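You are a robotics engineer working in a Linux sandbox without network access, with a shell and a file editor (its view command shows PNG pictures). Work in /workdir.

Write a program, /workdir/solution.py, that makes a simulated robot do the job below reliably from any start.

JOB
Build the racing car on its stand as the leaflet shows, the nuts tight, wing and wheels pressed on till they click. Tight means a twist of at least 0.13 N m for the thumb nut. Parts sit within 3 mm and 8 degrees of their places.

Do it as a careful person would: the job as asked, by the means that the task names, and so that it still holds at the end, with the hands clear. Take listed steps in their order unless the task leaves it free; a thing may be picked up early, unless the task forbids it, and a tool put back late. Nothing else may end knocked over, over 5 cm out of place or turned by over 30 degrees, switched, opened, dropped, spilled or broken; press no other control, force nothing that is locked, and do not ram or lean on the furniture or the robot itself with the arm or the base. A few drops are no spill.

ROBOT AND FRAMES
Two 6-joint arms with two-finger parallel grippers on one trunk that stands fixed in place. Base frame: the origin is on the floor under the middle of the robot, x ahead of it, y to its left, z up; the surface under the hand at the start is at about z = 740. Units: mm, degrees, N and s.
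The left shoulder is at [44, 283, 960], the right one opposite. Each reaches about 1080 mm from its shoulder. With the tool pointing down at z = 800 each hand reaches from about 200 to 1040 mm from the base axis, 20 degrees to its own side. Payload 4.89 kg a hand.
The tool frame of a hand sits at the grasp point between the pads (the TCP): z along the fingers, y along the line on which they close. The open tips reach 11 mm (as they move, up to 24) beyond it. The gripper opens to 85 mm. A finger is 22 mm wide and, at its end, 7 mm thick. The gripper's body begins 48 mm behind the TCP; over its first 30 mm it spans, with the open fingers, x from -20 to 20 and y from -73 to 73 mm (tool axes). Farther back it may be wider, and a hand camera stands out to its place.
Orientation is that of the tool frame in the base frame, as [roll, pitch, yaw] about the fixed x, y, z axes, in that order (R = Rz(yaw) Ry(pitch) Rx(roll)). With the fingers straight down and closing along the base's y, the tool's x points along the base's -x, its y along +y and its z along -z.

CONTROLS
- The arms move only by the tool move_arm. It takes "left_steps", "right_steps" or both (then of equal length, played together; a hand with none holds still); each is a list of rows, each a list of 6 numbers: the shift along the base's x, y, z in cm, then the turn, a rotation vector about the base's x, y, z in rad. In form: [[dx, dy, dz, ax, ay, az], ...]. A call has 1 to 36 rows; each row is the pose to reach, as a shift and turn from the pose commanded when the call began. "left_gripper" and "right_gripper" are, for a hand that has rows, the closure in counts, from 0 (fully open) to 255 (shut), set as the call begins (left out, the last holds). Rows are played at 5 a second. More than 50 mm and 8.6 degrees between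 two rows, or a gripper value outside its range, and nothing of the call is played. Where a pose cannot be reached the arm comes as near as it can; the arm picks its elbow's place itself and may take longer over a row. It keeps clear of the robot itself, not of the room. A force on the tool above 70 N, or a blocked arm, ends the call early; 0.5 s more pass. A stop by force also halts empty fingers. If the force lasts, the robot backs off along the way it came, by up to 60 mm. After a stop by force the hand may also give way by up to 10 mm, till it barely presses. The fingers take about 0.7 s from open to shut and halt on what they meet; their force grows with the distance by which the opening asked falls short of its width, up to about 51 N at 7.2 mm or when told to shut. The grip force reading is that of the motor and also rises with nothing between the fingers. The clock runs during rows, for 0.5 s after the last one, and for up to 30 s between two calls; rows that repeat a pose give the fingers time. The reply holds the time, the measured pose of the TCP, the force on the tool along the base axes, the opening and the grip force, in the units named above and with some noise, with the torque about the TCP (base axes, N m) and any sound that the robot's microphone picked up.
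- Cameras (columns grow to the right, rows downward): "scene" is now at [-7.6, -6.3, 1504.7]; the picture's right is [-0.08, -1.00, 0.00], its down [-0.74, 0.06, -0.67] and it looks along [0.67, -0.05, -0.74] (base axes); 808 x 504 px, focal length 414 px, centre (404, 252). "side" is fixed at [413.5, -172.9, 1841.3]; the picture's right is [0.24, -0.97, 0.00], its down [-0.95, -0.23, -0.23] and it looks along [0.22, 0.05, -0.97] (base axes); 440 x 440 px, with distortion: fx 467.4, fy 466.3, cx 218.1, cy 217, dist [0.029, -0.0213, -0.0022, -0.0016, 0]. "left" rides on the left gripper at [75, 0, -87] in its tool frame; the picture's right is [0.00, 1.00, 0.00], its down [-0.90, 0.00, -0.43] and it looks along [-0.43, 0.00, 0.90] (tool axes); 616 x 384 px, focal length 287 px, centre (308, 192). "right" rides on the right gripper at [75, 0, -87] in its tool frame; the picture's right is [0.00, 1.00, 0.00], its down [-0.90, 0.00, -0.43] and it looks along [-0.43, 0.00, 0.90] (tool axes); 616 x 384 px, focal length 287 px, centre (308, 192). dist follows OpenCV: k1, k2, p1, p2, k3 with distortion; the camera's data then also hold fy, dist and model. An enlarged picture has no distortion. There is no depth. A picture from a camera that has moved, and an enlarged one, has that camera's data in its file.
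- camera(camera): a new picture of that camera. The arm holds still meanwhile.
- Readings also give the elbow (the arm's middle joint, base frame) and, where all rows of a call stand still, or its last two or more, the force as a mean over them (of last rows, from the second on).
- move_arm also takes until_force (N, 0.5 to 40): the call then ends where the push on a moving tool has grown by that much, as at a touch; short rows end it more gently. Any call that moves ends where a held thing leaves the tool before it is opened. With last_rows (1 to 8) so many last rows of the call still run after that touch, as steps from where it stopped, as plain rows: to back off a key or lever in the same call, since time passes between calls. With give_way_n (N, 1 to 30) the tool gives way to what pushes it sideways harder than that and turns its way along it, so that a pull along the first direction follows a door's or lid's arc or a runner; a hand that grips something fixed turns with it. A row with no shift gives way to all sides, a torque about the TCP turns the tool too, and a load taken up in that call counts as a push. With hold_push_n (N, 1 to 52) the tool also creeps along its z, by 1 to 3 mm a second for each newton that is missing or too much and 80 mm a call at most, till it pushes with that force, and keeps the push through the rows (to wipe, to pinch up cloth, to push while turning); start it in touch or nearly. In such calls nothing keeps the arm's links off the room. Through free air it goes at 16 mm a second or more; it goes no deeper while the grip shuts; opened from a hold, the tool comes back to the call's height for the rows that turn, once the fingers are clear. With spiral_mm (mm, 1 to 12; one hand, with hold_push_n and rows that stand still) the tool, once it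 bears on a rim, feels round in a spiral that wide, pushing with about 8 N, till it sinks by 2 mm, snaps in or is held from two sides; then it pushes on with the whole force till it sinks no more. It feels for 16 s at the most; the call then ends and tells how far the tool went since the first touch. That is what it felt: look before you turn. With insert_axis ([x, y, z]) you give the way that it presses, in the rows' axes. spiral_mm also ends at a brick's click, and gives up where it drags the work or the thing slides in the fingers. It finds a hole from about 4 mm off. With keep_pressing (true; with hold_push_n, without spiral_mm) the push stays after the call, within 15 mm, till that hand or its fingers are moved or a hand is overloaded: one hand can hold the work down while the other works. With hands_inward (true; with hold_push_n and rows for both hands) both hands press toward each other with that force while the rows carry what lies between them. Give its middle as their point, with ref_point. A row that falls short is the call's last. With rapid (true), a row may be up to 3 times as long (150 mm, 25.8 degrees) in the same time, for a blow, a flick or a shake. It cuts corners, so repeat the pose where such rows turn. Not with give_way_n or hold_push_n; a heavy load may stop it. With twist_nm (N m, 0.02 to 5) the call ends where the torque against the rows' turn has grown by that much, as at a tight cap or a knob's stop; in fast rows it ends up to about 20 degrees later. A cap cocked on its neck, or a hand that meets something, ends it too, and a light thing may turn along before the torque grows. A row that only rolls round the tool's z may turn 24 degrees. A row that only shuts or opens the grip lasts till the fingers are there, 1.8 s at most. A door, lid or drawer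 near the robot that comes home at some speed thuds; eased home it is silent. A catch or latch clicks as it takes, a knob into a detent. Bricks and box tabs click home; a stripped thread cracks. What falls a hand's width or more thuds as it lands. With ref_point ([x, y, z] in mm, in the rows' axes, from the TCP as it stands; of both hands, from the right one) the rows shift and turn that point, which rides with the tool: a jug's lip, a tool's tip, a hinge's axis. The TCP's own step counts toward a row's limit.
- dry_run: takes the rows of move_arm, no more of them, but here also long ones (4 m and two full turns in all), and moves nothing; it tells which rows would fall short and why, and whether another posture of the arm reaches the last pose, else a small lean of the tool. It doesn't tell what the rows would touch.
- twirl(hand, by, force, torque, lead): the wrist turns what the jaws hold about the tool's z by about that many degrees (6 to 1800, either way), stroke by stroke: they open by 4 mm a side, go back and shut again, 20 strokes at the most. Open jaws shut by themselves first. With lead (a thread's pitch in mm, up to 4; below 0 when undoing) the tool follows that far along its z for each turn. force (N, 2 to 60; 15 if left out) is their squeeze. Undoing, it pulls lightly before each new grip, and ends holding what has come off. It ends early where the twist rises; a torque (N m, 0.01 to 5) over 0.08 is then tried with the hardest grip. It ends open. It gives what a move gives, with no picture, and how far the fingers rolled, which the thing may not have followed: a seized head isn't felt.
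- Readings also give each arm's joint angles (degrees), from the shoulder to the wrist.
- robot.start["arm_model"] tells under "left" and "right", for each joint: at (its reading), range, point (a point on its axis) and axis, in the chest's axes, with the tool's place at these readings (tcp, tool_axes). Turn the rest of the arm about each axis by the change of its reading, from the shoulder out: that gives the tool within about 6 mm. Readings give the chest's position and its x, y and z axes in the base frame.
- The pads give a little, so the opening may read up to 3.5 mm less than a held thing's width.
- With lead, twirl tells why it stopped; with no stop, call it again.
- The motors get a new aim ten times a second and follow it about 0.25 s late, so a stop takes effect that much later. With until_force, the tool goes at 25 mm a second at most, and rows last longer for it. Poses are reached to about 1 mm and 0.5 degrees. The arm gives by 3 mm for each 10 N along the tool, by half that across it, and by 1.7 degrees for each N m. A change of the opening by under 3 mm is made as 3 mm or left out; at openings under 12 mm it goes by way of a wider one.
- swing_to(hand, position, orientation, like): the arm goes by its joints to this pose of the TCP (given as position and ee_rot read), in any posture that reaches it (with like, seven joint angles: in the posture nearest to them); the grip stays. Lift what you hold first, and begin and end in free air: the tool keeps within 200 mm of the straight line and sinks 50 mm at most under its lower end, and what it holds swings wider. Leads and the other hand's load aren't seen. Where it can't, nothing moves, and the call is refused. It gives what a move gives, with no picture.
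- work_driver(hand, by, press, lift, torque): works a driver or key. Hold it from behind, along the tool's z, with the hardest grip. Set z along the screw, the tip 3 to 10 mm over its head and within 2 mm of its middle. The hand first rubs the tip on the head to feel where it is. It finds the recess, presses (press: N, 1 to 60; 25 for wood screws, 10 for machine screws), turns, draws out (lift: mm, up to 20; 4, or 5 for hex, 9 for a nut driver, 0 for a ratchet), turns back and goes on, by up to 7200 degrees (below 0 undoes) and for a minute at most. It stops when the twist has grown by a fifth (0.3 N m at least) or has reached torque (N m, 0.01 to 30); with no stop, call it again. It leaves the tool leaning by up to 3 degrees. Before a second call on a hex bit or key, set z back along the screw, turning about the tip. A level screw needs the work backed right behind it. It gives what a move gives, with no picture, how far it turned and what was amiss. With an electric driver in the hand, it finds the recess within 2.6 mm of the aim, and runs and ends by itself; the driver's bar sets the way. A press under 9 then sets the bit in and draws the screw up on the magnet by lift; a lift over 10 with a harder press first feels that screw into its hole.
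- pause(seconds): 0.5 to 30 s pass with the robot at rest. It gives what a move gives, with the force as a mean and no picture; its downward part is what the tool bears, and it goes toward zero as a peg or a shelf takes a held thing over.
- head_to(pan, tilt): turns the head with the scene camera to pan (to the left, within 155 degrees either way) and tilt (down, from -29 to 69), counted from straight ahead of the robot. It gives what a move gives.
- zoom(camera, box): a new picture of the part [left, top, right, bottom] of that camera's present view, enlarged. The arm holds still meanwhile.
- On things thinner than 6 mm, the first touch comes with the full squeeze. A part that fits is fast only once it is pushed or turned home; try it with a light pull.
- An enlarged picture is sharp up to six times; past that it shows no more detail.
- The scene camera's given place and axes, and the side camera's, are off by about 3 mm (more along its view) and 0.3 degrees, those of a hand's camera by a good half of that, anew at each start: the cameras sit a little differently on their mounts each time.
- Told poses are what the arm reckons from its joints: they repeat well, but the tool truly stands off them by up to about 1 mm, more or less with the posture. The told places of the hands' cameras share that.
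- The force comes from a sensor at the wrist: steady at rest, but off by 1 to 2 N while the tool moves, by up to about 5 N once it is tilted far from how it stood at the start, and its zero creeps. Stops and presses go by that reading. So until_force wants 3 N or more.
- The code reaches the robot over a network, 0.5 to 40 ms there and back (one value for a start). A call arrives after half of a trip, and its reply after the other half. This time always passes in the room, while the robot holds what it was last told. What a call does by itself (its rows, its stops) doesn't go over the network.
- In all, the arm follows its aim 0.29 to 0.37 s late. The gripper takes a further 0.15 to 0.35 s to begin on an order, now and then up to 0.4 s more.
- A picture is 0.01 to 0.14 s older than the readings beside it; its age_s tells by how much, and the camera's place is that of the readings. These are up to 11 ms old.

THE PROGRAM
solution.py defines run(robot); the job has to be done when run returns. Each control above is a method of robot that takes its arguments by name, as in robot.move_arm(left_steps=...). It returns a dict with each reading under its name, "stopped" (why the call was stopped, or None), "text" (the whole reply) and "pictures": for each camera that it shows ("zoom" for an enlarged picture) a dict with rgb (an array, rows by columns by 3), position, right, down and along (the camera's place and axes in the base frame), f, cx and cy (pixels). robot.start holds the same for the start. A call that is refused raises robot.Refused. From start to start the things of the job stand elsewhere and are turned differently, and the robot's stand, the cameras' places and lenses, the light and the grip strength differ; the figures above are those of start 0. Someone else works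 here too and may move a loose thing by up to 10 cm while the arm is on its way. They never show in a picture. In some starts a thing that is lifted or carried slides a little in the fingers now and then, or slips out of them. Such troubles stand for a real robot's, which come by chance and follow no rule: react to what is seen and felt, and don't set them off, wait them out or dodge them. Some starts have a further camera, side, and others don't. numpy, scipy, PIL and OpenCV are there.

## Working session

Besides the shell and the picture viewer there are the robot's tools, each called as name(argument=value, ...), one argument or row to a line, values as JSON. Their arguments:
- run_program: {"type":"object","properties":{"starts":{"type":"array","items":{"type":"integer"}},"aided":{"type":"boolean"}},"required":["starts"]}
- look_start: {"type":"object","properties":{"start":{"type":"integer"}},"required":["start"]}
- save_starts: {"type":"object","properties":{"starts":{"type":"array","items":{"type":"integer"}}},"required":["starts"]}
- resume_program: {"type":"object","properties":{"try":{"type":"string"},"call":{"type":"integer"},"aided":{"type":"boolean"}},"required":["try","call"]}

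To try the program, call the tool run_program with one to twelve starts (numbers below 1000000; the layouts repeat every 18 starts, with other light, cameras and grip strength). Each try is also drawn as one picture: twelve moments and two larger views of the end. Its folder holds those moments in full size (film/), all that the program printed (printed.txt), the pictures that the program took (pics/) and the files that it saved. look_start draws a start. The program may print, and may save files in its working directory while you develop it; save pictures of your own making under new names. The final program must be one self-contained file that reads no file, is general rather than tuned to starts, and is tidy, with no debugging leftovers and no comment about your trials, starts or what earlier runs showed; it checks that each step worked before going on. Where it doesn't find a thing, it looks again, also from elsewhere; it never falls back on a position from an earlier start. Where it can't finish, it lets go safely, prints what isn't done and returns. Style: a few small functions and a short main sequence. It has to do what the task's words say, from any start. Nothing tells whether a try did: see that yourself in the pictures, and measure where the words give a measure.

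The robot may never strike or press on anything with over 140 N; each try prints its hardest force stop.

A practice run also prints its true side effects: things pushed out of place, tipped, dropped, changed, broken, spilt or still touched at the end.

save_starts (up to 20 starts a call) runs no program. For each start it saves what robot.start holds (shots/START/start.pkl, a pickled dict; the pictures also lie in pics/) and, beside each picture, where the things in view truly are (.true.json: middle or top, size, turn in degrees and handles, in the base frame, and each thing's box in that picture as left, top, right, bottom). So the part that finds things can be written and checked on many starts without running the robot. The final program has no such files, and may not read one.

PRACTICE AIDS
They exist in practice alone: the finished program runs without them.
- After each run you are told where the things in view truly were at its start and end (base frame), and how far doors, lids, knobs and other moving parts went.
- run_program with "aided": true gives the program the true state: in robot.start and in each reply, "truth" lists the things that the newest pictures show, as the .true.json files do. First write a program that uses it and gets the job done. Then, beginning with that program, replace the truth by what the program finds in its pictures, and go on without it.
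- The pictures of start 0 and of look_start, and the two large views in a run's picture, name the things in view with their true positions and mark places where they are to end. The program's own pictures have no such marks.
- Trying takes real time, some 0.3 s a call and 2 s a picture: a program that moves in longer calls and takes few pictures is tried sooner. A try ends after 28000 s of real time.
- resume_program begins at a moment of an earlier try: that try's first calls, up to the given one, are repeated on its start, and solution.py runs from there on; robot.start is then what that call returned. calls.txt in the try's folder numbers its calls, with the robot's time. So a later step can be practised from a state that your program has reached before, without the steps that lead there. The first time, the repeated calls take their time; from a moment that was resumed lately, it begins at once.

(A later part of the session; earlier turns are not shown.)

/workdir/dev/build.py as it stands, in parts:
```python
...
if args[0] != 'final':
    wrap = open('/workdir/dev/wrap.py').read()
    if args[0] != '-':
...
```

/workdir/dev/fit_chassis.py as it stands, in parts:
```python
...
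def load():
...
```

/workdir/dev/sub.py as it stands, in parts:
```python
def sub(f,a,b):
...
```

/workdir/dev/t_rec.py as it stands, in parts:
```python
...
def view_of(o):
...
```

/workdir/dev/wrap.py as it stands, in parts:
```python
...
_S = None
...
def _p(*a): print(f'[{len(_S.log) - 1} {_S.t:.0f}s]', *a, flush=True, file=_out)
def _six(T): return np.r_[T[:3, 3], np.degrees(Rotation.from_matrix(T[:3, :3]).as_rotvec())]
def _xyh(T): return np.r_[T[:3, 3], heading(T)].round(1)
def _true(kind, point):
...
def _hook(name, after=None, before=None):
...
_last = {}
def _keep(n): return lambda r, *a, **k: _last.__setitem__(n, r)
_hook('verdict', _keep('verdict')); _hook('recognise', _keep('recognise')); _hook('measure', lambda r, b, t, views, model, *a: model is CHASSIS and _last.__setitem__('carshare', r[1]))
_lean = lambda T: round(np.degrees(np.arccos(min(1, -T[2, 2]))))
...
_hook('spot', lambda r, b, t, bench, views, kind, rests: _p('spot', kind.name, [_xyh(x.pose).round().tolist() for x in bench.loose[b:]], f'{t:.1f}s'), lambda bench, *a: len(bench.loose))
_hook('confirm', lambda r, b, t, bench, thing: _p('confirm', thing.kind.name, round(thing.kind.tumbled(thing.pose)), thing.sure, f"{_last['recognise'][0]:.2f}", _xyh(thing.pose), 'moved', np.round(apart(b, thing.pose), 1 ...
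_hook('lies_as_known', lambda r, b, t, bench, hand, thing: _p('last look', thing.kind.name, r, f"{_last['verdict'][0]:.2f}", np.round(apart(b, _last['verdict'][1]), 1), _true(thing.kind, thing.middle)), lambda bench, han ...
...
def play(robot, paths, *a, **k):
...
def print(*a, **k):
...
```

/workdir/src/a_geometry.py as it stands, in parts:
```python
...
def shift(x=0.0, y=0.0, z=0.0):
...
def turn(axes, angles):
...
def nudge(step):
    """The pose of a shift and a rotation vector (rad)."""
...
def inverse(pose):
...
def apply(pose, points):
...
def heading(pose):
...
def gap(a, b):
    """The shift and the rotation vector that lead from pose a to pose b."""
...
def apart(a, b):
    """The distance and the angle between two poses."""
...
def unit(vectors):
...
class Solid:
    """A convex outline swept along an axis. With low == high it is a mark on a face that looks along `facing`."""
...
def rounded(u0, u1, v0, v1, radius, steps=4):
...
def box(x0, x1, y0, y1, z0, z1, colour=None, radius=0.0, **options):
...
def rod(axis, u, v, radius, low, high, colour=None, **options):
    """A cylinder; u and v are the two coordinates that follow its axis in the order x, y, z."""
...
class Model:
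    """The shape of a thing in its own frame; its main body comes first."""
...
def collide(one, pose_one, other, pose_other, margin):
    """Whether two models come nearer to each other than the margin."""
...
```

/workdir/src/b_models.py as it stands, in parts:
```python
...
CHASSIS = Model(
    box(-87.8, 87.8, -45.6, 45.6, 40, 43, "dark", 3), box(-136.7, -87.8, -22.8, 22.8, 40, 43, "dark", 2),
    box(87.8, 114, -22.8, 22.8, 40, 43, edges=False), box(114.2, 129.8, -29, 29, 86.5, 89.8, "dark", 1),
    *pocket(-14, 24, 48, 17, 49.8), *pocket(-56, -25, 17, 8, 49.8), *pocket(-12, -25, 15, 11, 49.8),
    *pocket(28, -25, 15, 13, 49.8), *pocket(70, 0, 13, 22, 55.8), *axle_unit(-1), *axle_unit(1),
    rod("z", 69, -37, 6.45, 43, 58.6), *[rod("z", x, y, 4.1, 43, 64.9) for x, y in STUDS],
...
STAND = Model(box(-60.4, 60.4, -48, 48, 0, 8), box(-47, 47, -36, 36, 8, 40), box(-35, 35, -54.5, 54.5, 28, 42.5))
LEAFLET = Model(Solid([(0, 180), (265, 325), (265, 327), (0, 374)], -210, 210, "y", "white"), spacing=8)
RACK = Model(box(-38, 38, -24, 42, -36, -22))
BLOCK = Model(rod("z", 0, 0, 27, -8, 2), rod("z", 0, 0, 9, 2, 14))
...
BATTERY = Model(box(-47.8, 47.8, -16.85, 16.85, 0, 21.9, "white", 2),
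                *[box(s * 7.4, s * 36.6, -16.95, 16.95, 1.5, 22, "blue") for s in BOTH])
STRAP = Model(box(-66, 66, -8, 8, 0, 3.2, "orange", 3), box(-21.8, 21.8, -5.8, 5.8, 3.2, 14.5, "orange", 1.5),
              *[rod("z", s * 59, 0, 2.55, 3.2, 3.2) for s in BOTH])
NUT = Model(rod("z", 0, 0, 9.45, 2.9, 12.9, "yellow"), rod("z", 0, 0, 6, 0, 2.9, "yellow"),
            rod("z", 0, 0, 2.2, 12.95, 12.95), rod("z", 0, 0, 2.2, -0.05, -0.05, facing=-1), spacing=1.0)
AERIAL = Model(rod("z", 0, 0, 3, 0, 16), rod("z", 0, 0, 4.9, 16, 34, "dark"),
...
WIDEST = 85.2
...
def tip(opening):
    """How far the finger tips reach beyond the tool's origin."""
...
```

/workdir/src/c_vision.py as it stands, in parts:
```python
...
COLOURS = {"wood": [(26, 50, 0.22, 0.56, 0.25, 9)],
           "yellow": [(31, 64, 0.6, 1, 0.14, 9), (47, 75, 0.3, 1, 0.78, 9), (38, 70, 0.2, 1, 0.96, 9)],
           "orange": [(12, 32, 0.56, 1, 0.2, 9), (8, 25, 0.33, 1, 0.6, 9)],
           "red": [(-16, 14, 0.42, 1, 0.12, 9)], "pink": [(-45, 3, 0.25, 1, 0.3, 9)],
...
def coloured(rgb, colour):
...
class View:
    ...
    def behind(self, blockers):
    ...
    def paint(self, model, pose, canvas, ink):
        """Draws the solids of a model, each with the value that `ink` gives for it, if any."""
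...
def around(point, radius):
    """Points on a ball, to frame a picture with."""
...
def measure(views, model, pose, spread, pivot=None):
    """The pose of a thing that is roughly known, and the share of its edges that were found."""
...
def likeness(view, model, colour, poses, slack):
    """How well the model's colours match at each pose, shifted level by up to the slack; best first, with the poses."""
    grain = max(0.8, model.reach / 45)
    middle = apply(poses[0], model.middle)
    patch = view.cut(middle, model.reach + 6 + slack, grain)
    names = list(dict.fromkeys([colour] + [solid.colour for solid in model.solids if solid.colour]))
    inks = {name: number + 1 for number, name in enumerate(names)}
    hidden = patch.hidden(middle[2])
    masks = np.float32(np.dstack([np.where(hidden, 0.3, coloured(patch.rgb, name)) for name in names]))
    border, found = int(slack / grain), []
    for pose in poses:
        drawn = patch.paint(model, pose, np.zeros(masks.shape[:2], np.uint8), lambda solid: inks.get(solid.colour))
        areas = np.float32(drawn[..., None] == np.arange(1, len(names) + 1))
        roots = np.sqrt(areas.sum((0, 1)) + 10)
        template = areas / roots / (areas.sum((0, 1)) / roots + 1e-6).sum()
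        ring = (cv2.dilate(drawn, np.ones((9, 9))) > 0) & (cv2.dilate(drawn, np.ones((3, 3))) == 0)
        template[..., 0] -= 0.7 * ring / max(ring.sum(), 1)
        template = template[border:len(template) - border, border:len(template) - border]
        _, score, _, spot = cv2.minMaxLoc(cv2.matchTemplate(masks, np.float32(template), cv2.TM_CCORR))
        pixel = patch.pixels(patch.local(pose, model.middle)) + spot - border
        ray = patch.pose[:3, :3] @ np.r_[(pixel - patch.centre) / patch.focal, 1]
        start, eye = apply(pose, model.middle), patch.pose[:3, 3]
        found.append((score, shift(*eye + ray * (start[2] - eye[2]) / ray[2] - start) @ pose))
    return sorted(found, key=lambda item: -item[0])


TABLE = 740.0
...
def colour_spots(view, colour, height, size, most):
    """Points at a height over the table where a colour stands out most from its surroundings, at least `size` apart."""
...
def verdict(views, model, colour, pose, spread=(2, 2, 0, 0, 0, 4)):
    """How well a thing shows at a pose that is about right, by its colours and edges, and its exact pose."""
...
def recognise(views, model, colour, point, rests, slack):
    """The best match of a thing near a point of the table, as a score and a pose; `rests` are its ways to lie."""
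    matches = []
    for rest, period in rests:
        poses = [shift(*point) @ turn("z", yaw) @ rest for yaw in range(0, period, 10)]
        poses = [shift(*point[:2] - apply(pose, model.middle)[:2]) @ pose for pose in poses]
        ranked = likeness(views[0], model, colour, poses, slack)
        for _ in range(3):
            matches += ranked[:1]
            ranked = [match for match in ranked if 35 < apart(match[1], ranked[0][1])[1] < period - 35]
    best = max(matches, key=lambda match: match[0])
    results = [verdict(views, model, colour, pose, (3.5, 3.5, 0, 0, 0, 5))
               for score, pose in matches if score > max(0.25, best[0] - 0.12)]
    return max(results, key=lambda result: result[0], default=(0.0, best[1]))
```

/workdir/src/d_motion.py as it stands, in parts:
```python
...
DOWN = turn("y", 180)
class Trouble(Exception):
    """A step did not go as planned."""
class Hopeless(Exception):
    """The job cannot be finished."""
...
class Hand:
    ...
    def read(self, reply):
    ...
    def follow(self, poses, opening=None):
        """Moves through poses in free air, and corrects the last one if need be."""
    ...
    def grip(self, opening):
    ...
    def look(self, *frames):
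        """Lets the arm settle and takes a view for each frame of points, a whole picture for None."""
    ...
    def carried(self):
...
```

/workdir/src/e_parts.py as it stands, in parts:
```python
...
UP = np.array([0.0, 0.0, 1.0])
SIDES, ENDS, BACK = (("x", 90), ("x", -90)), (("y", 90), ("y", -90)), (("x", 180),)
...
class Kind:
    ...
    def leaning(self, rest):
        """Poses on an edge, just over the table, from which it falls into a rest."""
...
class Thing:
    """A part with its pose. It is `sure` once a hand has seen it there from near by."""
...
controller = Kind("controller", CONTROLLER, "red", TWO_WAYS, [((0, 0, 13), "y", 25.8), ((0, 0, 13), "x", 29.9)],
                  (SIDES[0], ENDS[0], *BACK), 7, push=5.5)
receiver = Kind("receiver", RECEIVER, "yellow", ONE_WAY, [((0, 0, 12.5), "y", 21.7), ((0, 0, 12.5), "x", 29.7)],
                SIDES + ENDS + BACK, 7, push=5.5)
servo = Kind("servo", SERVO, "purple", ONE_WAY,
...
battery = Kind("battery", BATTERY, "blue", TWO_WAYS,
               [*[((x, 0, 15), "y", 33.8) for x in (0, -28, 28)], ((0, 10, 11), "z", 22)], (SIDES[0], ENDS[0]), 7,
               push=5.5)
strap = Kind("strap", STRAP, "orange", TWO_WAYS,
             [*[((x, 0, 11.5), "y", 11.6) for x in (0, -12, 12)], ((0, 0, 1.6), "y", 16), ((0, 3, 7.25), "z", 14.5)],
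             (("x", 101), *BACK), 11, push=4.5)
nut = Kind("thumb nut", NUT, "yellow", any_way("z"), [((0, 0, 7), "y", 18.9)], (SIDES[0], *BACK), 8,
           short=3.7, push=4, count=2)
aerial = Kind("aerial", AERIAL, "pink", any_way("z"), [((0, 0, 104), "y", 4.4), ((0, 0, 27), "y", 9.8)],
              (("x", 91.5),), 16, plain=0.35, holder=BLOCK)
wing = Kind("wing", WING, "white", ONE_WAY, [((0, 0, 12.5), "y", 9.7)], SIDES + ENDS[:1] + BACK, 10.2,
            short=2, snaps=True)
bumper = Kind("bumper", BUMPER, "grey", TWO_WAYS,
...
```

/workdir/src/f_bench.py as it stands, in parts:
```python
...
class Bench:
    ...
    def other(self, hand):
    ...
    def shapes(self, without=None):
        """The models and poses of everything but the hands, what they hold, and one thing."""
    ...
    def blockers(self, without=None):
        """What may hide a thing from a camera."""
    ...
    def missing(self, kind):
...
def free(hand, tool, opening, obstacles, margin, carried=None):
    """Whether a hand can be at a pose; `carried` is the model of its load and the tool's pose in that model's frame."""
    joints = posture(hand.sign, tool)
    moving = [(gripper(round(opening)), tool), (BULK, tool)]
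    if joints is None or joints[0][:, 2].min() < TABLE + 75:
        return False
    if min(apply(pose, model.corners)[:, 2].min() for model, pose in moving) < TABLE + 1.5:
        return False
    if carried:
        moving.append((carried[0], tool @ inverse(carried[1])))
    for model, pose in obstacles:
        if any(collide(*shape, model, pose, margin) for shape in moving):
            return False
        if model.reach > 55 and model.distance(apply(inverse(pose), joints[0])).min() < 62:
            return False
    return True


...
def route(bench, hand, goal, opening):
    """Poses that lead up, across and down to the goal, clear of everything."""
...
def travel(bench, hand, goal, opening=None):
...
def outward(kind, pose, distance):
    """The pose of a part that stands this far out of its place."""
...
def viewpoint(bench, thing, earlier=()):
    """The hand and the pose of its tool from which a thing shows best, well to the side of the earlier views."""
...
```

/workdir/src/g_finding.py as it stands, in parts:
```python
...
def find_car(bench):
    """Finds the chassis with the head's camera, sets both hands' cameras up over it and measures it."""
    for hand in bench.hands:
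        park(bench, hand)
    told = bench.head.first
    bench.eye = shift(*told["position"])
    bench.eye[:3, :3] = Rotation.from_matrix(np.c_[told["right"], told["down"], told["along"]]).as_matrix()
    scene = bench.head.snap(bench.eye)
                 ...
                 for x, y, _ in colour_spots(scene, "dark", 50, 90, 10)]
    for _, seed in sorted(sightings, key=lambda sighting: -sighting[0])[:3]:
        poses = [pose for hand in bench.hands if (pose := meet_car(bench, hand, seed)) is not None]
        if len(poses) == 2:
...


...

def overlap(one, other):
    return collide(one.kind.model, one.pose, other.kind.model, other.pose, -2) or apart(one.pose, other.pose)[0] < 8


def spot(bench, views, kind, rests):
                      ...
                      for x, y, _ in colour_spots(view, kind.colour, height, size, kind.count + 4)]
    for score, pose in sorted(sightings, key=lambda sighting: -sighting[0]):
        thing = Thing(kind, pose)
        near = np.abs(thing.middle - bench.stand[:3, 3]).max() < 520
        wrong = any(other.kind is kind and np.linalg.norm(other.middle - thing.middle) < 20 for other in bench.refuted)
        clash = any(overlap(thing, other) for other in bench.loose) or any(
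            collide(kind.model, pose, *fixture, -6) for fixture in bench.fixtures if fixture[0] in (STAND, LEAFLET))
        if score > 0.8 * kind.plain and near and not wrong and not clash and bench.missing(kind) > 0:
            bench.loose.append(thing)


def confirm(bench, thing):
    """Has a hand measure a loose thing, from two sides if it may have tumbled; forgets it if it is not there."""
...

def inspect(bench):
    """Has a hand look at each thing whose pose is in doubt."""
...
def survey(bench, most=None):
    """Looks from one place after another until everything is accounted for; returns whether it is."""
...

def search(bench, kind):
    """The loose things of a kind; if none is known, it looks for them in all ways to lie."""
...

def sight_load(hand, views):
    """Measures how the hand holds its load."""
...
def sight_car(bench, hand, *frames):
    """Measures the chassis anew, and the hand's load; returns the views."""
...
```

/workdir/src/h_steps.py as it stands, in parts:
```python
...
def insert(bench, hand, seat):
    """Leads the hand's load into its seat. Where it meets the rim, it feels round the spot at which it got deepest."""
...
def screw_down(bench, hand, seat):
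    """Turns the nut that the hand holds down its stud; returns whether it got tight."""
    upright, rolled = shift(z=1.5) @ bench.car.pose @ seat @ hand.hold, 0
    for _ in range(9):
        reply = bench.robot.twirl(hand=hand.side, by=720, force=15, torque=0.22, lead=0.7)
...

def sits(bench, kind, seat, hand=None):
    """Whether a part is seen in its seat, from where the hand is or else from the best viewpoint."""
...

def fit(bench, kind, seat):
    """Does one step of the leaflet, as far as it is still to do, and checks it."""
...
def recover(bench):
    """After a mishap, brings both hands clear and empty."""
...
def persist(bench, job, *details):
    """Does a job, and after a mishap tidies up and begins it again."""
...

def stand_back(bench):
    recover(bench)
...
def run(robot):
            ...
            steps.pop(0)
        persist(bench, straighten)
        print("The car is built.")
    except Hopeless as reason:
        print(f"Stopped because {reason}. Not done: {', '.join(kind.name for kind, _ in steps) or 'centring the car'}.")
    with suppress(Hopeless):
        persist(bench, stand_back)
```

View /tmp/a.png

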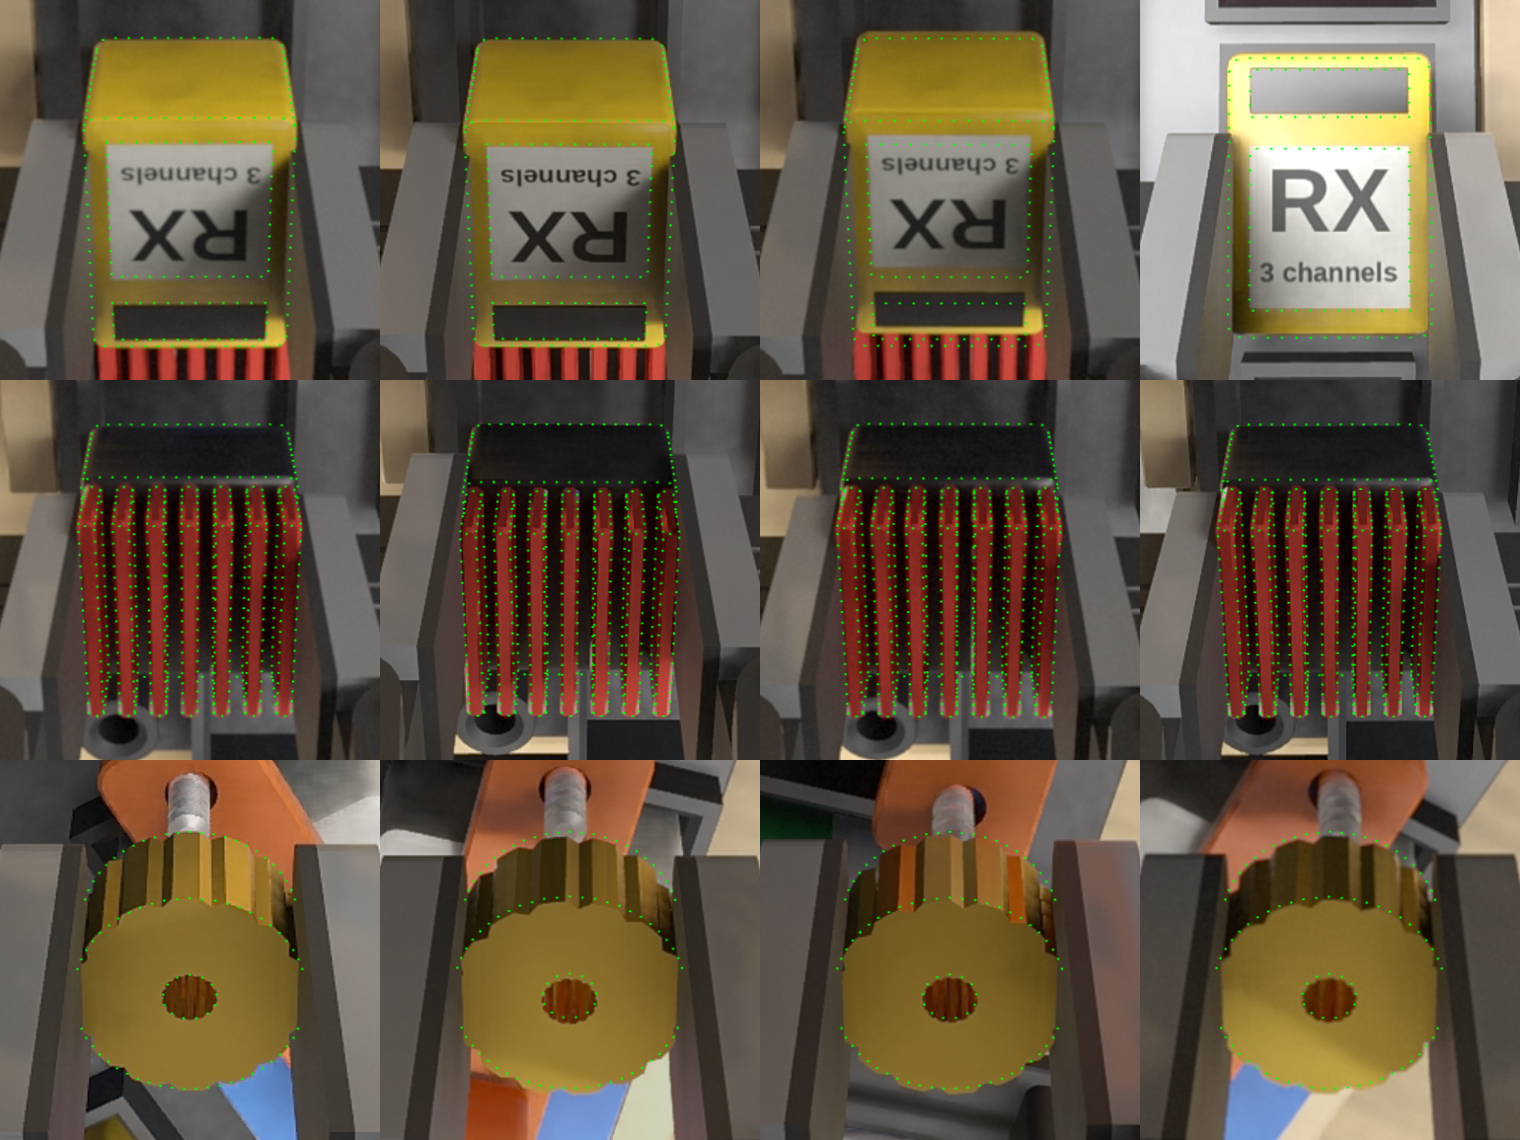

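```bash
cd /workdir/dev; export OMP_NUM_THREADS=1; cat > /tmp/g.py <<'E'
import sys; sys.argv=sys.argv[:1]
from t_rec import *
D=pickle.load(open('/workdir/dev/rec.pkl','rb'))
W=[];S=[]
for o in D:
    if o['t']['name']!='battery strap' or o['t']['tilt']>2: continue
    v=view_of(o); t=o['t']; pose=shift(*t['centre'][:2],740)@turn('z',t['yaw']+90); pose=measure([v],STRAP,pose,(2,2,0,0,0,2))[0]
    m=cv2.erode(v.paint(STRAP,pose,np.zeros(v.rgb.shape[:2],np.uint8),lambda s:1),np.ones((5,5)))>0
    ring=(cv2.dilate(np.uint8(m),np.ones((61,61)))>0)&~(cv2.dilate(np.uint8(m),np.ones((13,13)))>0)
    h=cv2.cvtColor(np.maximum(v.rgb,0)/np.float32(255),cv2.COLOR_RGB2HSV)
    print(o['run'],o['n'],'strap h',np.percentile(h[m][:,0],(10,50,90)),'s',np.percentile(h[m][:,1],(10,50,90)),'v',np.percentile(h[m][:,2],(10,50,90)),'| wood h',np.percentile(h[ring&(h[...,1]>.25)][:,0],(1,10,50)),f"{coloured(v.rgb,'orange')[m].mean():.2f}")
E
PYTHONPATH=.:$PYTHONPATH python3 /tmp/g.py; cat sub.py
```

```text
013_start3 65 strap h [18.16 20.97 23.4 ] s [0.47 0.62 0.72] v [0.73 0.94 0.95] | wood h [33.65 34.69 36.08] 0.97
014_start3 68 strap h [18.25 21.05 23.37] s [0.48 0.62 0.72] v [0.73 0.95 0.95] | wood h [33.66 34.69 36.12] 0.97
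014_start9 80 strap h [18.2  19.61 24.78] s [0.58 0.66 0.75] v [0.6  0.83 0.84] | wood h [33.14 34.59 35.85] 0.99
016_start3 68 strap h [18.22 20.89 23.38] s [0.47 0.62 0.72] v [0.73 0.95 0.95] | wood h [33.63 34.66 36.08] 0.97
016_start9 80 strap h [18.12 19.58 24.81] s [0.58 0.67 0.75] v [0.6  0.83 0.84] | wood h [33.12 34.6  35.85] 0.99
025_start18 80 strap h [17.37 23.15 25.15] s [0.45 0.56 0.67] v [0.71 0.84 0.84] | wood h [30.15 34.86 36.25] 0.93
025_start21 68 strap h [17.   19.14 22.56] s [0.5  0.63 0.73] v [0.66 1.   1.01] | wood h [33.73 35.   36.6 ] 0.98
025_start25 83 strap h [17.5  21.06 22.31] s [0.56 0.66 0.87] v [0.54 0.96 0.97] | wood h [30.73 33.68 35.78] 0.99
025_start31 71 strap h [18.16 19.94 22.43] s [0.67 0.73 0.79] v [0.59 0.97 0.97] | wood h [34.45 35.36 36.64] 0.99
045_start36 80 strap h [18.79 28.97 30.84] s [0.34 0.51 0.64] v [0.65 0.78 0.78] | wood h [23.89 34.28 35.5 ] 0.28
045_start43 83 strap h [17.2  24.46 25.56] s [0.43 0.5  0.9 ] v [0.48 0.82 0.83] | wood h [26.7  35.34 36.17] 0.71
045_start50 70 strap h [16.62 19.1  24.51] s [0.54 0.62 0.76] v [0.54 0.92 0.93] | wood h [33.85 35.17 36.5 ] 0.99
045_start53 74 strap h [17.79 19.76 22.07] s [0.73 0.78 0.86] v [0.63 0.88 1.03] | wood h [31.83 33.84 36.32] 0.99
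def sub(f,a,b):
    f=f if '/' in f else __import__('glob').glob(f'/workdir/src/{f}_*.py')[0]
    s=open(f).read(); assert s.count(a)==1,(f,s.count(a),a); open(f,'w').write(s.replace(a,b))
```

```bash
cd /workdir/dev; export OMP_NUM_THREADS=1; cat > /tmp/e.py <<'E'
from sub import sub
sub('b','''                *[box(s * 7.4, s * 36.6, -16.95, 16.95, 1.5, 22, "blue") for s in BOTH])''',
'''                *[box(s * 7.4, s * 36.6, -16.85, 16.85, 21.9, 21.9, "blue") for s in BOTH],
                *[Solid(rounded(1.5, 21.9, s * 22 - 14.6, s * 22 + 14.6, 0), t * 16.85, t * 16.85, "y", "blue", facing=t)
                  for s in BOTH for t in BOTH])''')
sub('b','''NUT = Model(rod("z", 0, 0, 9.45, 2.9, 12.9, "yellow"), rod("z", 0, 0, 6, 0, 2.9, "yellow"),
            rod("z", 0, 0, 2.2, 12.95, 12.95), rod("z", 0, 0, 2.2, -0.05, -0.05, facing=-1), spacing=1.0)''',
'''NUT = Model(rod("z", 0, 0, 9.3, 2.9, 12.9, "yellow"), *[rod("z", 0, 0, 9.3, z, z, "brass", edges=False) for z in (2.9, 12.9)],
            rod("z", 0, 0, 6, 0, 2.9, "brass"), rod("z", 0, 0, 2.2, 12.95, 12.95),
            rod("z", 0, 0, 2.2, -0.05, -0.05, facing=-1), spacing=1.0)''')
sub('c','''           "yellow": [(31, 64, 0.6, 1, 0.14, 9), (47, 75, 0.3, 1, 0.78, 9), (38, 70, 0.2, 1, 0.96, 9)],
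           "orange": [(12, 32, 0.56, 1, 0.2, 9), (8, 25, 0.33, 1, 0.6, 9)],''',
'''           "yellow": [(31, 64, 0.6, 1, 0.14, 9), (46, 75, 0.3, 1, 0.72, 9), (38, 70, 0.2, 1, 0.96, 9)],
           "brass": [(31, 64, 0.6, 1, 0.14, 9), (42, 75, 0.2, 1, 0.72, 9), (0, 360, 0, 0.25, 0.76, 9)],
           "orange": [(12, 32, 0.56, 1, 0.2, 9), (8, 25, 0.33, 1, 0.55, 9), (8, 31, 0.33, 1, 0.7, 9)],''')
sub('c','''shifted level by up to the slack; best first, with the poses."""''','''shifted level by up to the slack; scores with poses."""''')
sub('c','''    return sorted(found, key=lambda item: -item[0])
''','''    return found


def ranked(matches):
    """Scores with what they belong to, the best first."""
    return sorted(matches, key=lambda match: -match[0])
''')
sub('c','''        ranked = likeness(views[0], model, colour, poses, slack)
        for _ in range(3):
            matches += ranked[:1]
            ranked = [match for match in ranked if 35 < apart(match[1], ranked[0][1])[1] < period - 35]
    best = max(matches, key=lambda match: match[0])
    results = [verdict(views, model, colour, pose, (3.5, 3.5, 0, 0, 0, 5))
               for score, pose in matches if score > max(0.25, best[0] - 0.12)]
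    return max(results, key=lambda result: result[0], default=(0.0, best[1]))
''','''        found = ranked(likeness(views[0], model, colour, poses, slack))
        for _ in range(3):
            matches += found[:1]
            found = [match for match in found if 35 < apart(match[1], found[0][1])[1] < period - 35]
    best, pose = ranked(matches)[0]
    return ranked([(0.0, pose), *(verdict(views, model, colour, pose, (3.5, 3.5, 0, 0, 0, 5))
                                  for score, pose in matches if score > max(0.25, best - 0.12))])[0]


def tumble(views, model, colour, pose, angle, count, slack):
    """Turns a thing at random by about the angle (rad) and finds each turn where the views agree; the best first."""
    middle, eyes, matches = apply(pose, model.middle), np.array([view.pose[:3, 3] for view in views]), []
    poses = [nudge([*middle, *spin]) @ shift(*-middle) @ pose
             for spin in np.random.default_rng(0).normal(0, angle, (count, 3))]
    for turned, *sightings in zip(poses, *(likeness(view, model, colour, poses, slack) for view in views)):
        rays = unit(np.array([apply(seen, model.middle) for _, seen in sightings]) - eyes)
        across = np.eye(3) - rays[:, None] * rays[..., None]
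        point = np.linalg.solve(across.sum(0) + 1e-6 * np.eye(3), (across @ eyes[..., None]).sum(0))[:, 0]
        miss = np.linalg.norm(across[0] @ (point - eyes[0]))
        matches.append((np.mean([score for score, _ in sightings]) - miss / 30, shift(*point - middle) @ turned))
    return ranked(matches)


def recognise_askew(views, model, colour, pose, slack):
    """The best match of a thing that may lie at any height and slant near a pose, from two views or more."""
    matches = []
    for _, rough in tumble(views, model, colour, pose, 2, 700, slack)[:8]:
        closer = tumble(views, model, colour, rough, 0.15, 40, 8)[0][1]
        closer = measure(views, model, closer, (2, 2, 2, 5, 5, 5))[0]
        matches.append(verdict(views, model, colour, closer, (1, 1, 1, 2, 2, 2)))
    return ranked(matches)[0]
''')
sub('g','''    for _, seed in sorted(sightings, key=lambda sighting: -sighting[0])[:3]:''','''    for _, seed in ranked(sightings)[:3]:''')
sub('g','''def overlap(one, other):
    return collide(one.kind.model, one.pose, other.kind.model, other.pose, -2) or apart(one.pose, other.pose)[0] < 8
''','''def clashes(bench, thing, pose):
    """Whether a thing at this pose would lie inside something else."""
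    return any(collide(thing.kind.model, pose, model, where, -6 if model in (STAND, LEAFLET, CHASSIS) else -2)
               or model.reach < 80 and apart(pose, where)[0] < 8
               for model, where in bench.shapes(thing) if model not in (RACK, BLOCK))
''')
sub('g','''    for score, pose in sorted(sightings, key=lambda sighting: -sighting[0]):
        thing''','''    for score, pose in ranked(sightings):
        thing''')
sub('g','''        clash = any(overlap(thing, other) for other in bench.loose) or any(
            collide(kind.model, pose, *fixture, -6) for fixture in bench.fixtures if fixture[0] in (STAND, LEAFLET))
        if score > 0.8 * kind.plain and near and not wrong and not clash and bench.missing(kind) > 0:
''','''        if score > 0.8 * kind.plain and near and not wrong and bench.missing(kind) and not clashes(bench, thing, pose):
''')
s=open('/workdir/src/g_finding.py').read()
a=s.index('def confirm('); b=s.index('def inspect(')
s=s[:a]+'''def look_at(bench, thing, earlier=()):
    """A close view of a thing from the best side that has not been tried."""
    hand, tool = viewpoint(bench, thing, earlier)
    travel(bench, hand, tool, WIDEST)
    view, = hand.look(around(thing.middle, thing.kind.model.reach + 35))
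    return view.behind(bench.blockers(thing))


def confirm(bench, thing):
    """Has a hand measure a loose thing, and forgets it if it is not there.

    A thing that may have tumbled, or that is hard to make out, is looked at from more than one side.
    """
    kind, handled = thing.kind, thing.kind in bench.handled
    looks, rests = (kind.model, kind.colour), kind.rests if handled else kind.rests[:1]
    views, matches = [look_at(bench, thing)] if handled else [], []
    slack = 110 if kind is chassis else 30
    while len(views) < 3 and (not matches or 0.2 < matches[0][0] < kind.plain + 0.1):
        views.insert(0, look_at(bench, thing, views))
        latest = views[:1 + handled]
        matches = ranked([*matches, recognise(latest, *looks, (*thing.middle[:2], TABLE), rests, slack),
                          verdict(latest, *looks, thing.pose)])
    if handled and kind is not chassis and matches[0][0] < kind.plain + 0.1:
        score, pose = recognise_askew(views[:2], *looks, thing.pose, slack)
        if not clashes(bench, thing, pose) and apply(pose, kind.model.corners)[:, 2].min() > TABLE - 3:
            matches = ranked([*matches, (score - 0.03, pose)])
    if matches[0][0] > kind.plain:
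        thing.pose, thing.sure = matches[0][1], True
    elif thing is bench.car:
        raise Trouble("the chassis cannot be found")
    else:
        bench.loose.remove(thing)
        bench.refuted.append(thing)


'''+s[b:]
a=s.index('def search('); b=s.index('def sight_load(')
s=s[:a]+'''def search_car(bench, kind):
    """Looks from two sides for a part that may have fallen on the car."""
    views = []
    while len(views) < 2 and bench.missing(kind):
        views.append(look_at(bench, bench.car, views))
        alike = [shape for shape in views[-1].blockers if any(solid.colour == kind.colour for solid in shape[0].solids)]
        for point in colour_spots(views[-1].behind(alike), kind.colour, 60, 30, 6):
            if bench.missing(kind) and (np.abs(apply(inverse(bench.car.pose), point)[:2]) < (160, 80)).all():
                bench.loose.append(Thing(kind, shift(*point - kind.model.middle)))
                inspect(bench)


def search(bench, kind):
    """The loose things of a kind; any that is missing is looked for in all ways to lie, on the table and the car."""
    inspect(bench)
    if bench.missing(kind):
        bench.handled.add(kind)
        survey(bench, 0)
        search_car(bench, kind)
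    if bench.missing(kind):
        survey(bench)
    if things := [thing for thing in bench.loose if thing.kind is kind]:
        return things
    raise Trouble(f"the {kind.name} cannot be found")


'''+s[b:]
open('/workdir/src/g_finding.py','w').write(s)
sub('e','''[((0, 0, 7), "y", 18.9)], (SIDES[0], *BACK), 8,
           short''','''[((0, 0, z), "y", 18.9) for z in (7, 5)], (SIDES[0], *BACK), 8,
           short''')
sub('e','''[((0, 0, 12.5), "y", 9.7)], SIDES + ENDS[:1] + BACK, 10.2,
            short=2, snaps=True)''','''[((0, 0, 12.5), "y", 9.7), *[((5.3, y, 6), "x", 44.6) for y in (0, -30, 30)]],
            SIDES + ENDS[:1] + BACK, 10.2, short=2, snaps=True)''')
sub('e','''(SIDES[0], ENDS[0]), 7,
               push=5.5)
strap''','''(SIDES[0], ENDS[0], *BACK),
               7, push=5.5)
strap''')
sub('f','''< TABLE + 1.5:''','''< TABLE + 1.2:''')
E
PYTHONPATH=.:$PYTHONPATH python3 /tmp/e.py; python3 t_rec.py battery nut receiver wheel & timeout 500 python3 t_flip.py wing aerial nut battery; wait
```

```text
battery 1 90>30(0/60 h4) OK0/0 || 90>30(0/60 h4) OK0/0 4s
battery 2 OK60/30 || OK60/30 3s
small receiver 12 median 0.74 low: 045/43:49 0.65|0.52, 045/36:52 0.66|0.51, 014/9:52 0.72|0.59, 016/9:52 0.72|0.60, 045/53:61 0.73|0.61 
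    closest: 025/31:43 0.74|0.66, 014/3:55 0.74|0.64, 016/3:55 0.75|0.65, 013/3:52 0.75|0.64
battery 3 180>60(60/60 h4) OK60/30 || 180>60(60/60 h4) OK60/30 10s
car battery 8 median 0.77 low: 045/36:67 0.62|0.40, 045/50:231 0.62|0.42, 045/43:67 0.65|0.45, 025/18:68 0.70|0.54, 025/31:68 0.77|0.50 
    closest: 025/18:68 0.70|0.54, 045/43:67 0.65|0.45, 045/50:231 0.62|0.42, 045/36:67 0.62|0.40
wing 1 90>0(60/30) OK0/0 || OK30/60 3s
wing 2 OK60/30 || OK45/45 1s
wing 3 OK60/30 || OK60/30 0s
battery strap 13 median 0.81 low: 025/18:80 0.75|0.69, 045/36:80 0.76|0.71, 013/3:65 0.78|0.72, 014/3:68 0.78|0.76, 016/3:68 0.79|0.76 
    closest: 025/21:68 0.81|0.82 err10, 014/3:68 0.78|0.76, 016/3:68 0.79|0.76, 045/36:80 0.76|0.71
thumb nut 41 median 0.73 low: 045/53:307 0.42|0.64 tilt90, 045/53:52 0.66|0.58, 014/3:371 0.68|0.59, 045/53:257 0.68|0.59, 016/9:46 0.69|0.60 
    closest: 045/53:307 0.42|0.64 tilt90, 045/53:52 0.66|0.58, 045/53:257 0.68|0.59, 016/9:46 0.69|0.60
wing 4 180>60(60/60 h4) OK45/45 || 180>90(45/45) OK45/45 11s
aerial 1 OK46/45 || 92>92(1/1) OK46/45 16s
racing wheel 50 median 0.64 low: 045/43:76 0.53|0.59 err10, 045/43:79 0.53|0.59 err10, 045/36:76 0.57|0.64 err10, 025/18:71 0.60|0.66 err9, 025/18:65 0.60|0.66 err9 
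    closest: 045/36:76 0.57|0.64 err10, 025/18:71 0.60|0.66 err9, 025/18:65 0.60|0.66 err9, 045/43:76 0.53|0.59 err10
thumb nut 1 90>30(15/45 h4) OK0/0 || 90>30(15/45 h4) OK0/0 14s
thumb nut 2 180>180(0/0) 180>180(0/0) 180>180(0/0) 180>180(0/0) 180>180(0/0) LOOP || 180>180(0/0) 180>180(0/0) 180>180(0/0) 180>180(0/0) 180>180(0/0) LOOP 137s
```

```bash
cd /workdir/dev; export OMP_NUM_THREADS=1; cat > /tmp/e.py <<'E'
from sub import sub
sub('e','''    def leaning(self, rest):
        """Poses on an edge, just over the table, from which it falls into a rest."""
''','''    def leaning(self, rest):
        """Poses just over the table, level or on an edge, from which it falls into a rest."""
        yield shift(z=4) @ rest
''')
E
PYTHONPATH=.:$PYTHONPATH python3 /tmp/e.py; timeout 500 python3 t_flip.py nut wheel receiver &  timeout 500 python3 t_flip.py servo strap motor controller bumper; wait
```

```text
wheel 1 OK0/0 || 0>0(0/0) OK0/0 3s
strap 1 101>45(46/60 h4) OK15/15 || 101>45(46/60 h4) OK15/15 7s
strap 2 180>60(60/60 h4) OK15/15 || 180>60(60/60 h4) OK15/15 10s
servo 1 90>0(45/45) OK0/0 || 90>0(30/60 h4) OK0/0 2s
servo 2 90>0(45/45) OK0/0 || 90>0(45/45) OK0/0 2s
servo 3 OK60/30 || OK60/30 1s
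servo 4 OK49/30 || 79>0(34/45) OK0/0 2s
motor 1 90>0(45/45) OK0/0 || 90>0(30/60) OK0/0 13s
controller 1 OK60/30 || 90>0(30/60) OK0/0 2s
controller 2 OK60/30 || OK60/30 1s
controller 3 180>90(30/60) OK60/30 || 180>90(30/60) OK60/30 7s
wheel 2 90>0(45/47) OK0/0 || 90>0(45/47) OK0/0 50s
bumper 1 90>45(45/60 h4) OK0/0 || 90>45(45/60 h4) OK0/0 6s
wheel 3 OK45/45 || OK30/60 5s
receiver 1 90>0(45/45) 0>0(0/0) OK0/0 || 90>0(30/60) OK0/0 3s
receiver 2 90>0(45/45) 0>0(0/0) OK0/0 || 90>0(45/45) 0>0(0/0) OK0/0 4s
receiver 3 OK60/30 || OK60/30 0s
receiver 4 90>0(45/45) 0>0(0/0) OK0/0 || 90>0(45/45 h4) 0>0(0/0) OK0/0 5s
receiver 5 180>90(30/60) 90>0(30/60) OK30/30 || 180>90(30/60) 90>0(30/60) OK30/30 6s
thumb nut 1 90>0(45/45 h4) OK0/0 || 90>0(30/60 h4) OK0/0 15s
thumb nut 2 180>90(30/60 h4) 90>0(45/45 h4) OK0/0 || 180>90(30/60 h4) 90>0(45/45 h4) OK0/0 56s
```

```bash
cd /workdir/dev; export OMP_NUM_THREADS=1; cat > /tmp/e.py <<'E'
from sub import sub
s=open('/workdir/src/h_steps.py').read()
a=s.index('def sits('); b=s.index('def fit(')
s=s[:a]+'''def shows_seated(bench, kind, seat, views, least):
    """Whether the views show a part in its seat, with at least this score."""
    place = bench.car.pose @ seat
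    views = [view.behind(shape for shape in view.blockers if shape[0] is not kind.model) for view in views]
    score, pose = verdict(views, kind.model, kind.colour, place, (0.5, 0.5, 3, 3, 3, 2))
    move, spin = gap(place, pose)
    tilt = np.degrees(np.linalg.norm(np.cross(spin, place[:3, :3] @ kind.inward)))
    return score > least and np.linalg.norm(move) < 3 and tilt < 6


def sits(bench, kind, seat, hand=None):
    """Whether a part is seen in its seat: from where the hand is, or else from the two best sides."""
    thing = Thing(kind, bench.car.pose @ seat)
    if hand is None:
        hand, tool = viewpoint(bench, thing)
        travel(bench, hand, tool, WIDEST)
    if shows_seated(bench, kind, seat, sight_car(bench, hand, None, around(thing.middle, kind.model.reach + 15))[1:], 0.4):
        return True
    first = look_at(bench, thing)
    return shows_seated(bench, kind, seat, [first, look_at(bench, thing, [first])], 0.3)


'''+s[b:]
open('/workdir/src/h_steps.py','w').write(s)
sub('h','''    upright, rolled = shift(z=1.5) @ bench.car.pose @ seat @ hand.hold, 0
''','''    centred = shift(z=3.5 + tip(hand.width)) @ turn("z", heading(hand.hold) + 180) @ DOWN
    distance, angle = apart(hand.hold, centred)
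    if distance > 1.2 or angle > 2.5:
        hand.grip(hand.width + 6)
        play(bench.robot, {hand: [outward(nut, bench.car.pose @ seat, nut.short) @ centred] * 3})
    upright, rolled = outward(nut, bench.car.pose @ seat, 1.5) @ centred, 0
''')
sub('h','''def stand_back(bench):''','''def unseated(bench):
    """Looks the whole car over; gives the steps whose parts are no longer in their seats."""
    first = look_at(bench, bench.car)
    views = first, look_at(bench, bench.car, [first])
    doubtful = [step for step in bench.fitted if not any(shows_seated(bench, *step, [view], 0.45) for view in views)]
    return [step for step in doubtful if not sits(bench, *step)]


def stand_back(bench):''')
sub('h','''        persist(bench, straighten)
        print("The car is built.")
''','''        persist(bench, straighten)
        if steps := persist(bench, unseated):
            raise Hopeless("not every part has stayed in its place")
        print("The car is built.")
''')
sub('/workdir/dev/wrap.py','''_hook('verdict', _keep('verdict'));''','''_hook('recognise_askew', lambda r, b, t, *a: _p('  askew', f'{r[0]:.2f}', _six(r[1]).round(1), f'{t:.0f}s'))
_hook('unseated', lambda r, b, t, bench: _p('UNSEATED', [k.name for k, _ in r]))
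_hook('verdict', _keep('verdict'));''')
sub('/workdir/dev/wrap.py','''f"{_last['recognise'][0]:.2f}", _xyh(thing.pose)''','''f"{_last['ranked'][0][0]:.2f} v{len(_S.log) - b[1] + 1 >> 1}", _xyh(thing.pose)''')
sub('/workdir/dev/wrap.py','''np.round(apart(b, thing.pose), 1), _true(thing.kind, thing.middle)), lambda bench, thing: thing.pose)''','''np.round(apart(b[0], thing.pose), 1), _true(thing.kind, thing.middle)), lambda bench, thing: (thing.pose, len(_S.log)))''')
sub('/workdir/dev/wrap.py','''_hook('recognise', _keep('recognise'));''','''_hook('ranked', _keep('ranked'));''')
E
PYTHONPATH=.:$PYTHONPATH python3 /tmp/e.py; sed -i 's/v{len(_S.log) - b\[1\] + 1 >> 1}/v{sum(n == "zoom" for n, _, _ in _S.log[b[1]:])}/' wrap.py; sed -i "s/v{sum(n == \"zoom\" for/v{sum(n == 'zoom' for/" wrap.py
cat > xdrop.py <<'E'

# ---- experiment: lets each part fall once, near its seat
_rng = np.random.default_rng()
_dropped, _insert = [], insert
DROP = globals().get('DROP', 'car')
def insert(bench, hand, seat):
    kind = hand.load.kind
    key = (kind, round(seat[0, 3]), round(seat[1, 3]))
    if kind is chassis or key in _dropped or kind.name in globals().get('SKIP', ()): return _insert(bench, hand, seat)
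    _dropped.append(key)
    hover = outward(kind, bench.place(kind, seat), kind.travel + 12) @ hand.hold
    if DROP == 'car':
        spot = shift(*_rng.uniform(-14, 14, 2), _rng.uniform(22, 45)) @ hover if _rng.random() < .6 else hover
        travel(bench, hand, spot)
    else:
        poses = route(bench, hand, hover, hand.width); poses = poses[:max(2, len(poses) // 3)]
        hand.follow(poses)
    hand.grip(hand.width + 8); hand.grip(0)
    _p('DROPPED', kind.name, _true(kind, hand.carried().middle))
    raise Trouble('dropped on purpose')
E
python3 build.py - xdrop.py; grep -n "STATE" ../runs/045_start43/log.txt | head -3
```

```text
built ['-', 'xdrop.py']
30:[86 131s] STATE 0
39:[107 163s] STATE 1
48:[125 187s] STATE 2
```

```bash
cd /workdir/dev; cat >> xdrop.py <<'E'
_persist = persist
def persist(bench, job, *details):
    for attempt in range(5):
        try:
            if attempt: recover(bench)
            return job(bench, *details)
        except (Trouble, bench.robot.Refused) as trouble:
            print(f"Setback: {trouble}.")
    _p('GIVEN UP', details[0].name if details else job.__name__)
    if any(h.load for h in bench.hands) or not details or details[0] in (strap, nut, battery): raise Hopeless('x')
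E
python3 build.py - xdrop.py
```

```text
built ['-', 'xdrop.py']
```

run_program(
  starts=[26,33],
  aided=true,
)

```text
start 26: the program ran to its end; ended at 2181 s after 896 calls; force stops 0; side effects: none; picture: runs/046_start26/film.png
truly, at the start (base frame, mm): car battery middle [731.0, 342.0, 751.0], turned -8.0 degrees; finned controller middle [692.0, 237.0, 751.0], turned -126.0 degrees; small receiver middle [647.0, 32.0, 749.0], turned -89.0 degrees; steering servo middle [390.0, 123.0, 757.0], turned -82.0 degrees; car motor middle [564.0, -14.0, 753.0], turned -169.0 degrees; battery strap middle [823.0, 406.0, 747.0], turned 12.0 degrees; front bumper middle [480.0, 39.0, 748.0], turned -100.0 degrees; aerial tube middle [676.0, -78.0, 808.0], turned -125.0 degrees; racing wheel middle [474.0, 278.0, 776.0], turned 26.0 degrees; racing wheel middle [504.0, 217.0, 776.0], turned -154.0 degrees; racing wheel middle [550.0, 315.0, 776.0], turned 26.0 degrees; racing wheel middle [580.0, 253.0, 776.0], turned -154.0 degrees; thumb nut middle [526.0, 33.0, 746.0], turned 115.0 degrees; thumb nut middle [550.0, -99.0, 746.0], turned 109.0 degrees; rear wing middle [748.0, -172.0, 750.0], turned 87.0 degrees; wheel board middle [526.0, 265.0, 746.0], turned -64.0 degrees
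truly, at the end (base frame, mm): car battery middle [604.0, 134.0, 794.0], turned -90.0 degrees; finned controller middle [646.0, 85.0, 794.0], turned -89.0 degrees; small receiver middle [606.0, 85.0, 792.0], turned -90.0 degrees; steering servo middle [548.0, 40.0, 752.0], turned -138.0 degrees; car motor middle [687.0, 111.0, 796.0], turned 90.0 degrees; battery strap middle [604.0, 134.0, 812.0], turned 91.0 degrees; front bumper middle [480.0, 39.0, 748.0], turned -100.0 degrees; aerial tube middle [676.0, -78.0, 808.0], turned -125.0 degrees; racing wheel middle [474.0, 278.0, 776.0], turned 26.0 degrees; racing wheel middle [504.0, 217.0, 776.0], turned -154.0 degrees; racing wheel middle [550.0, 315.0, 776.0], turned 26.0 degrees; racing wheel middle [580.0, 253.0, 776.0], turned -154.0 degrees; thumb nut middle [518.0, 29.0, 747.0], turned 108.0 degrees; thumb nut middle [545.0, 134.0, 820.0], turned 119.0 degrees; rear wing middle [748.0, -172.0, 750.0], turned 87.0 degrees; propeller duct middle [545.0, -408.0, 754.0], turned -90.0 degrees
Setback: dropped on purpose.
Setback: dropped on purpose.
Setback: dropped on purpose.
Setback: the servo cannot be found.
Setback: the servo cannot be found.
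Setback: the servo cannot be found.
Setback: the servo cannot be found.
Setback: dropped on purpose.
Setback: dropped on purpose.
Setback: dropped on purpose.
Setback: dropped on purpose.
Setback: the left arm finds no free way.
Setback: the left arm finds no free way.
Setback: the left arm finds no free way.
Setback: the left arm finds no free way.
Stopped because x. Not done: thumb nut, thumb nut, aerial, wing, bumper, wheel, wheel, wheel, wheel.

start 33: the program ran to its end; ended at 2842 s after 1163 calls; force stops 0; side effects: none; picture: runs/046_start33/film.png
truly, at the start (base frame, mm): car battery middle [902.0, 234.0, 751.0], turned 74.0 degrees; finned controller middle [674.0, 36.0, 751.0], turned 103.0 degrees; small receiver middle [719.0, -10.0, 749.0], turned -174.0 degrees; steering servo middle [583.0, -233.0, 757.0], turned 151.0 degrees; car motor middle [463.0, -194.0, 753.0], turned -53.0 degrees; battery strap middle [707.0, 137.0, 747.0], turned -161.0 degrees; front bumper middle [557.0, 55.0, 748.0], turned 168.0 degrees; aerial tube middle [526.0, -262.0, 808.0], turned -95.0 degrees; racing wheel middle [457.0, 198.0, 776.0], turned 29.0 degrees; racing wheel middle [491.0, 139.0, 776.0], turned -150.0 degrees; racing wheel middle [530.0, 239.0, 776.0], turned 29.0 degrees; racing wheel middle [564.0, 180.0, 776.0], turned -150.0 degrees; thumb nut middle [712.0, -325.0, 746.0], turned -137.0 degrees; thumb nut middle [660.0, -336.0, 746.0], turned 6.0 degrees; rear wing middle [680.0, -154.0, 750.0], turned -61.0 degrees; wheel board middle [510.0, 188.0, 746.0], turned -61.0 degrees
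truly, at the end (base frame, mm): car battery middle [687.0, 111.0, 751.0], turned 58.0 degrees; finned controller middle [645.0, -65.0, 794.0], turned 90.0 degrees; small receiver middle [606.0, -65.0, 792.0], turned -90.0 degrees; steering servo middle [576.0, -34.0, 798.0], turned 88.0 degrees; car motor middle [688.0, -40.0, 796.0], turned 90.0 degrees; battery strap middle [718.0, 142.0, 747.0], turned -146.0 degrees; front bumper middle [357.0, 140.0, 748.0], turned -180.0 degrees; aerial tube middle [526.0, -262.0, 808.0], turned -95.0 degrees; racing wheel middle [457.0, 198.0, 776.0], turned 29.0 degrees; racing wheel middle [491.0, 139.0, 776.0], turned -150.0 degrees; racing wheel middle [530.0, 239.0, 776.0], turned 29.0 degrees; racing wheel middle [564.0, 180.0, 776.0], turned -150.0 degrees; thumb nut middle [712.0, -325.0, 746.0], turned -137.0 degrees; thumb nut middle [660.0, -336.0, 746.0], turned 6.0 degrees; rear wing middle [423.0, -275.0, 750.0], turned -45.0 degrees; brown mailer right front ear middle [448.0, 599.0, 741.0], turned to -0.0 degrees (shut 90.0, open 0.0)
truly, parts that move: brown mailer right front ear turns from 90 (shut) to 0 (open) degrees: -0 at the start, -0 to -0 on the way, -0 at the end; brown mailer right inner wall turns from 90 (shut) to 0 (open) degrees: -0 at the start, -0 to -0 on the way, -0 at the end
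Setback: dropped on purpose.
Setback: dropped on purpose.
Setback: dropped on purpose.
Setback: the servo cannot be got at.
Setback: the servo cannot be got at.
Setback: the servo cannot be got at.
Setback: the servo cannot be got at.
Setback: dropped on purpose.
Setback: dropped on purpose.
Setback: the battery cannot be found.
Setback: the battery cannot be found.
Setback: the battery cannot be found.
Setback: the battery is no longer where it was.
Stopped because x. Not done: battery, strap, thumb nut, thumb nut, aerial, wing, bumper, wheel, wheel, wheel, wheel.
```

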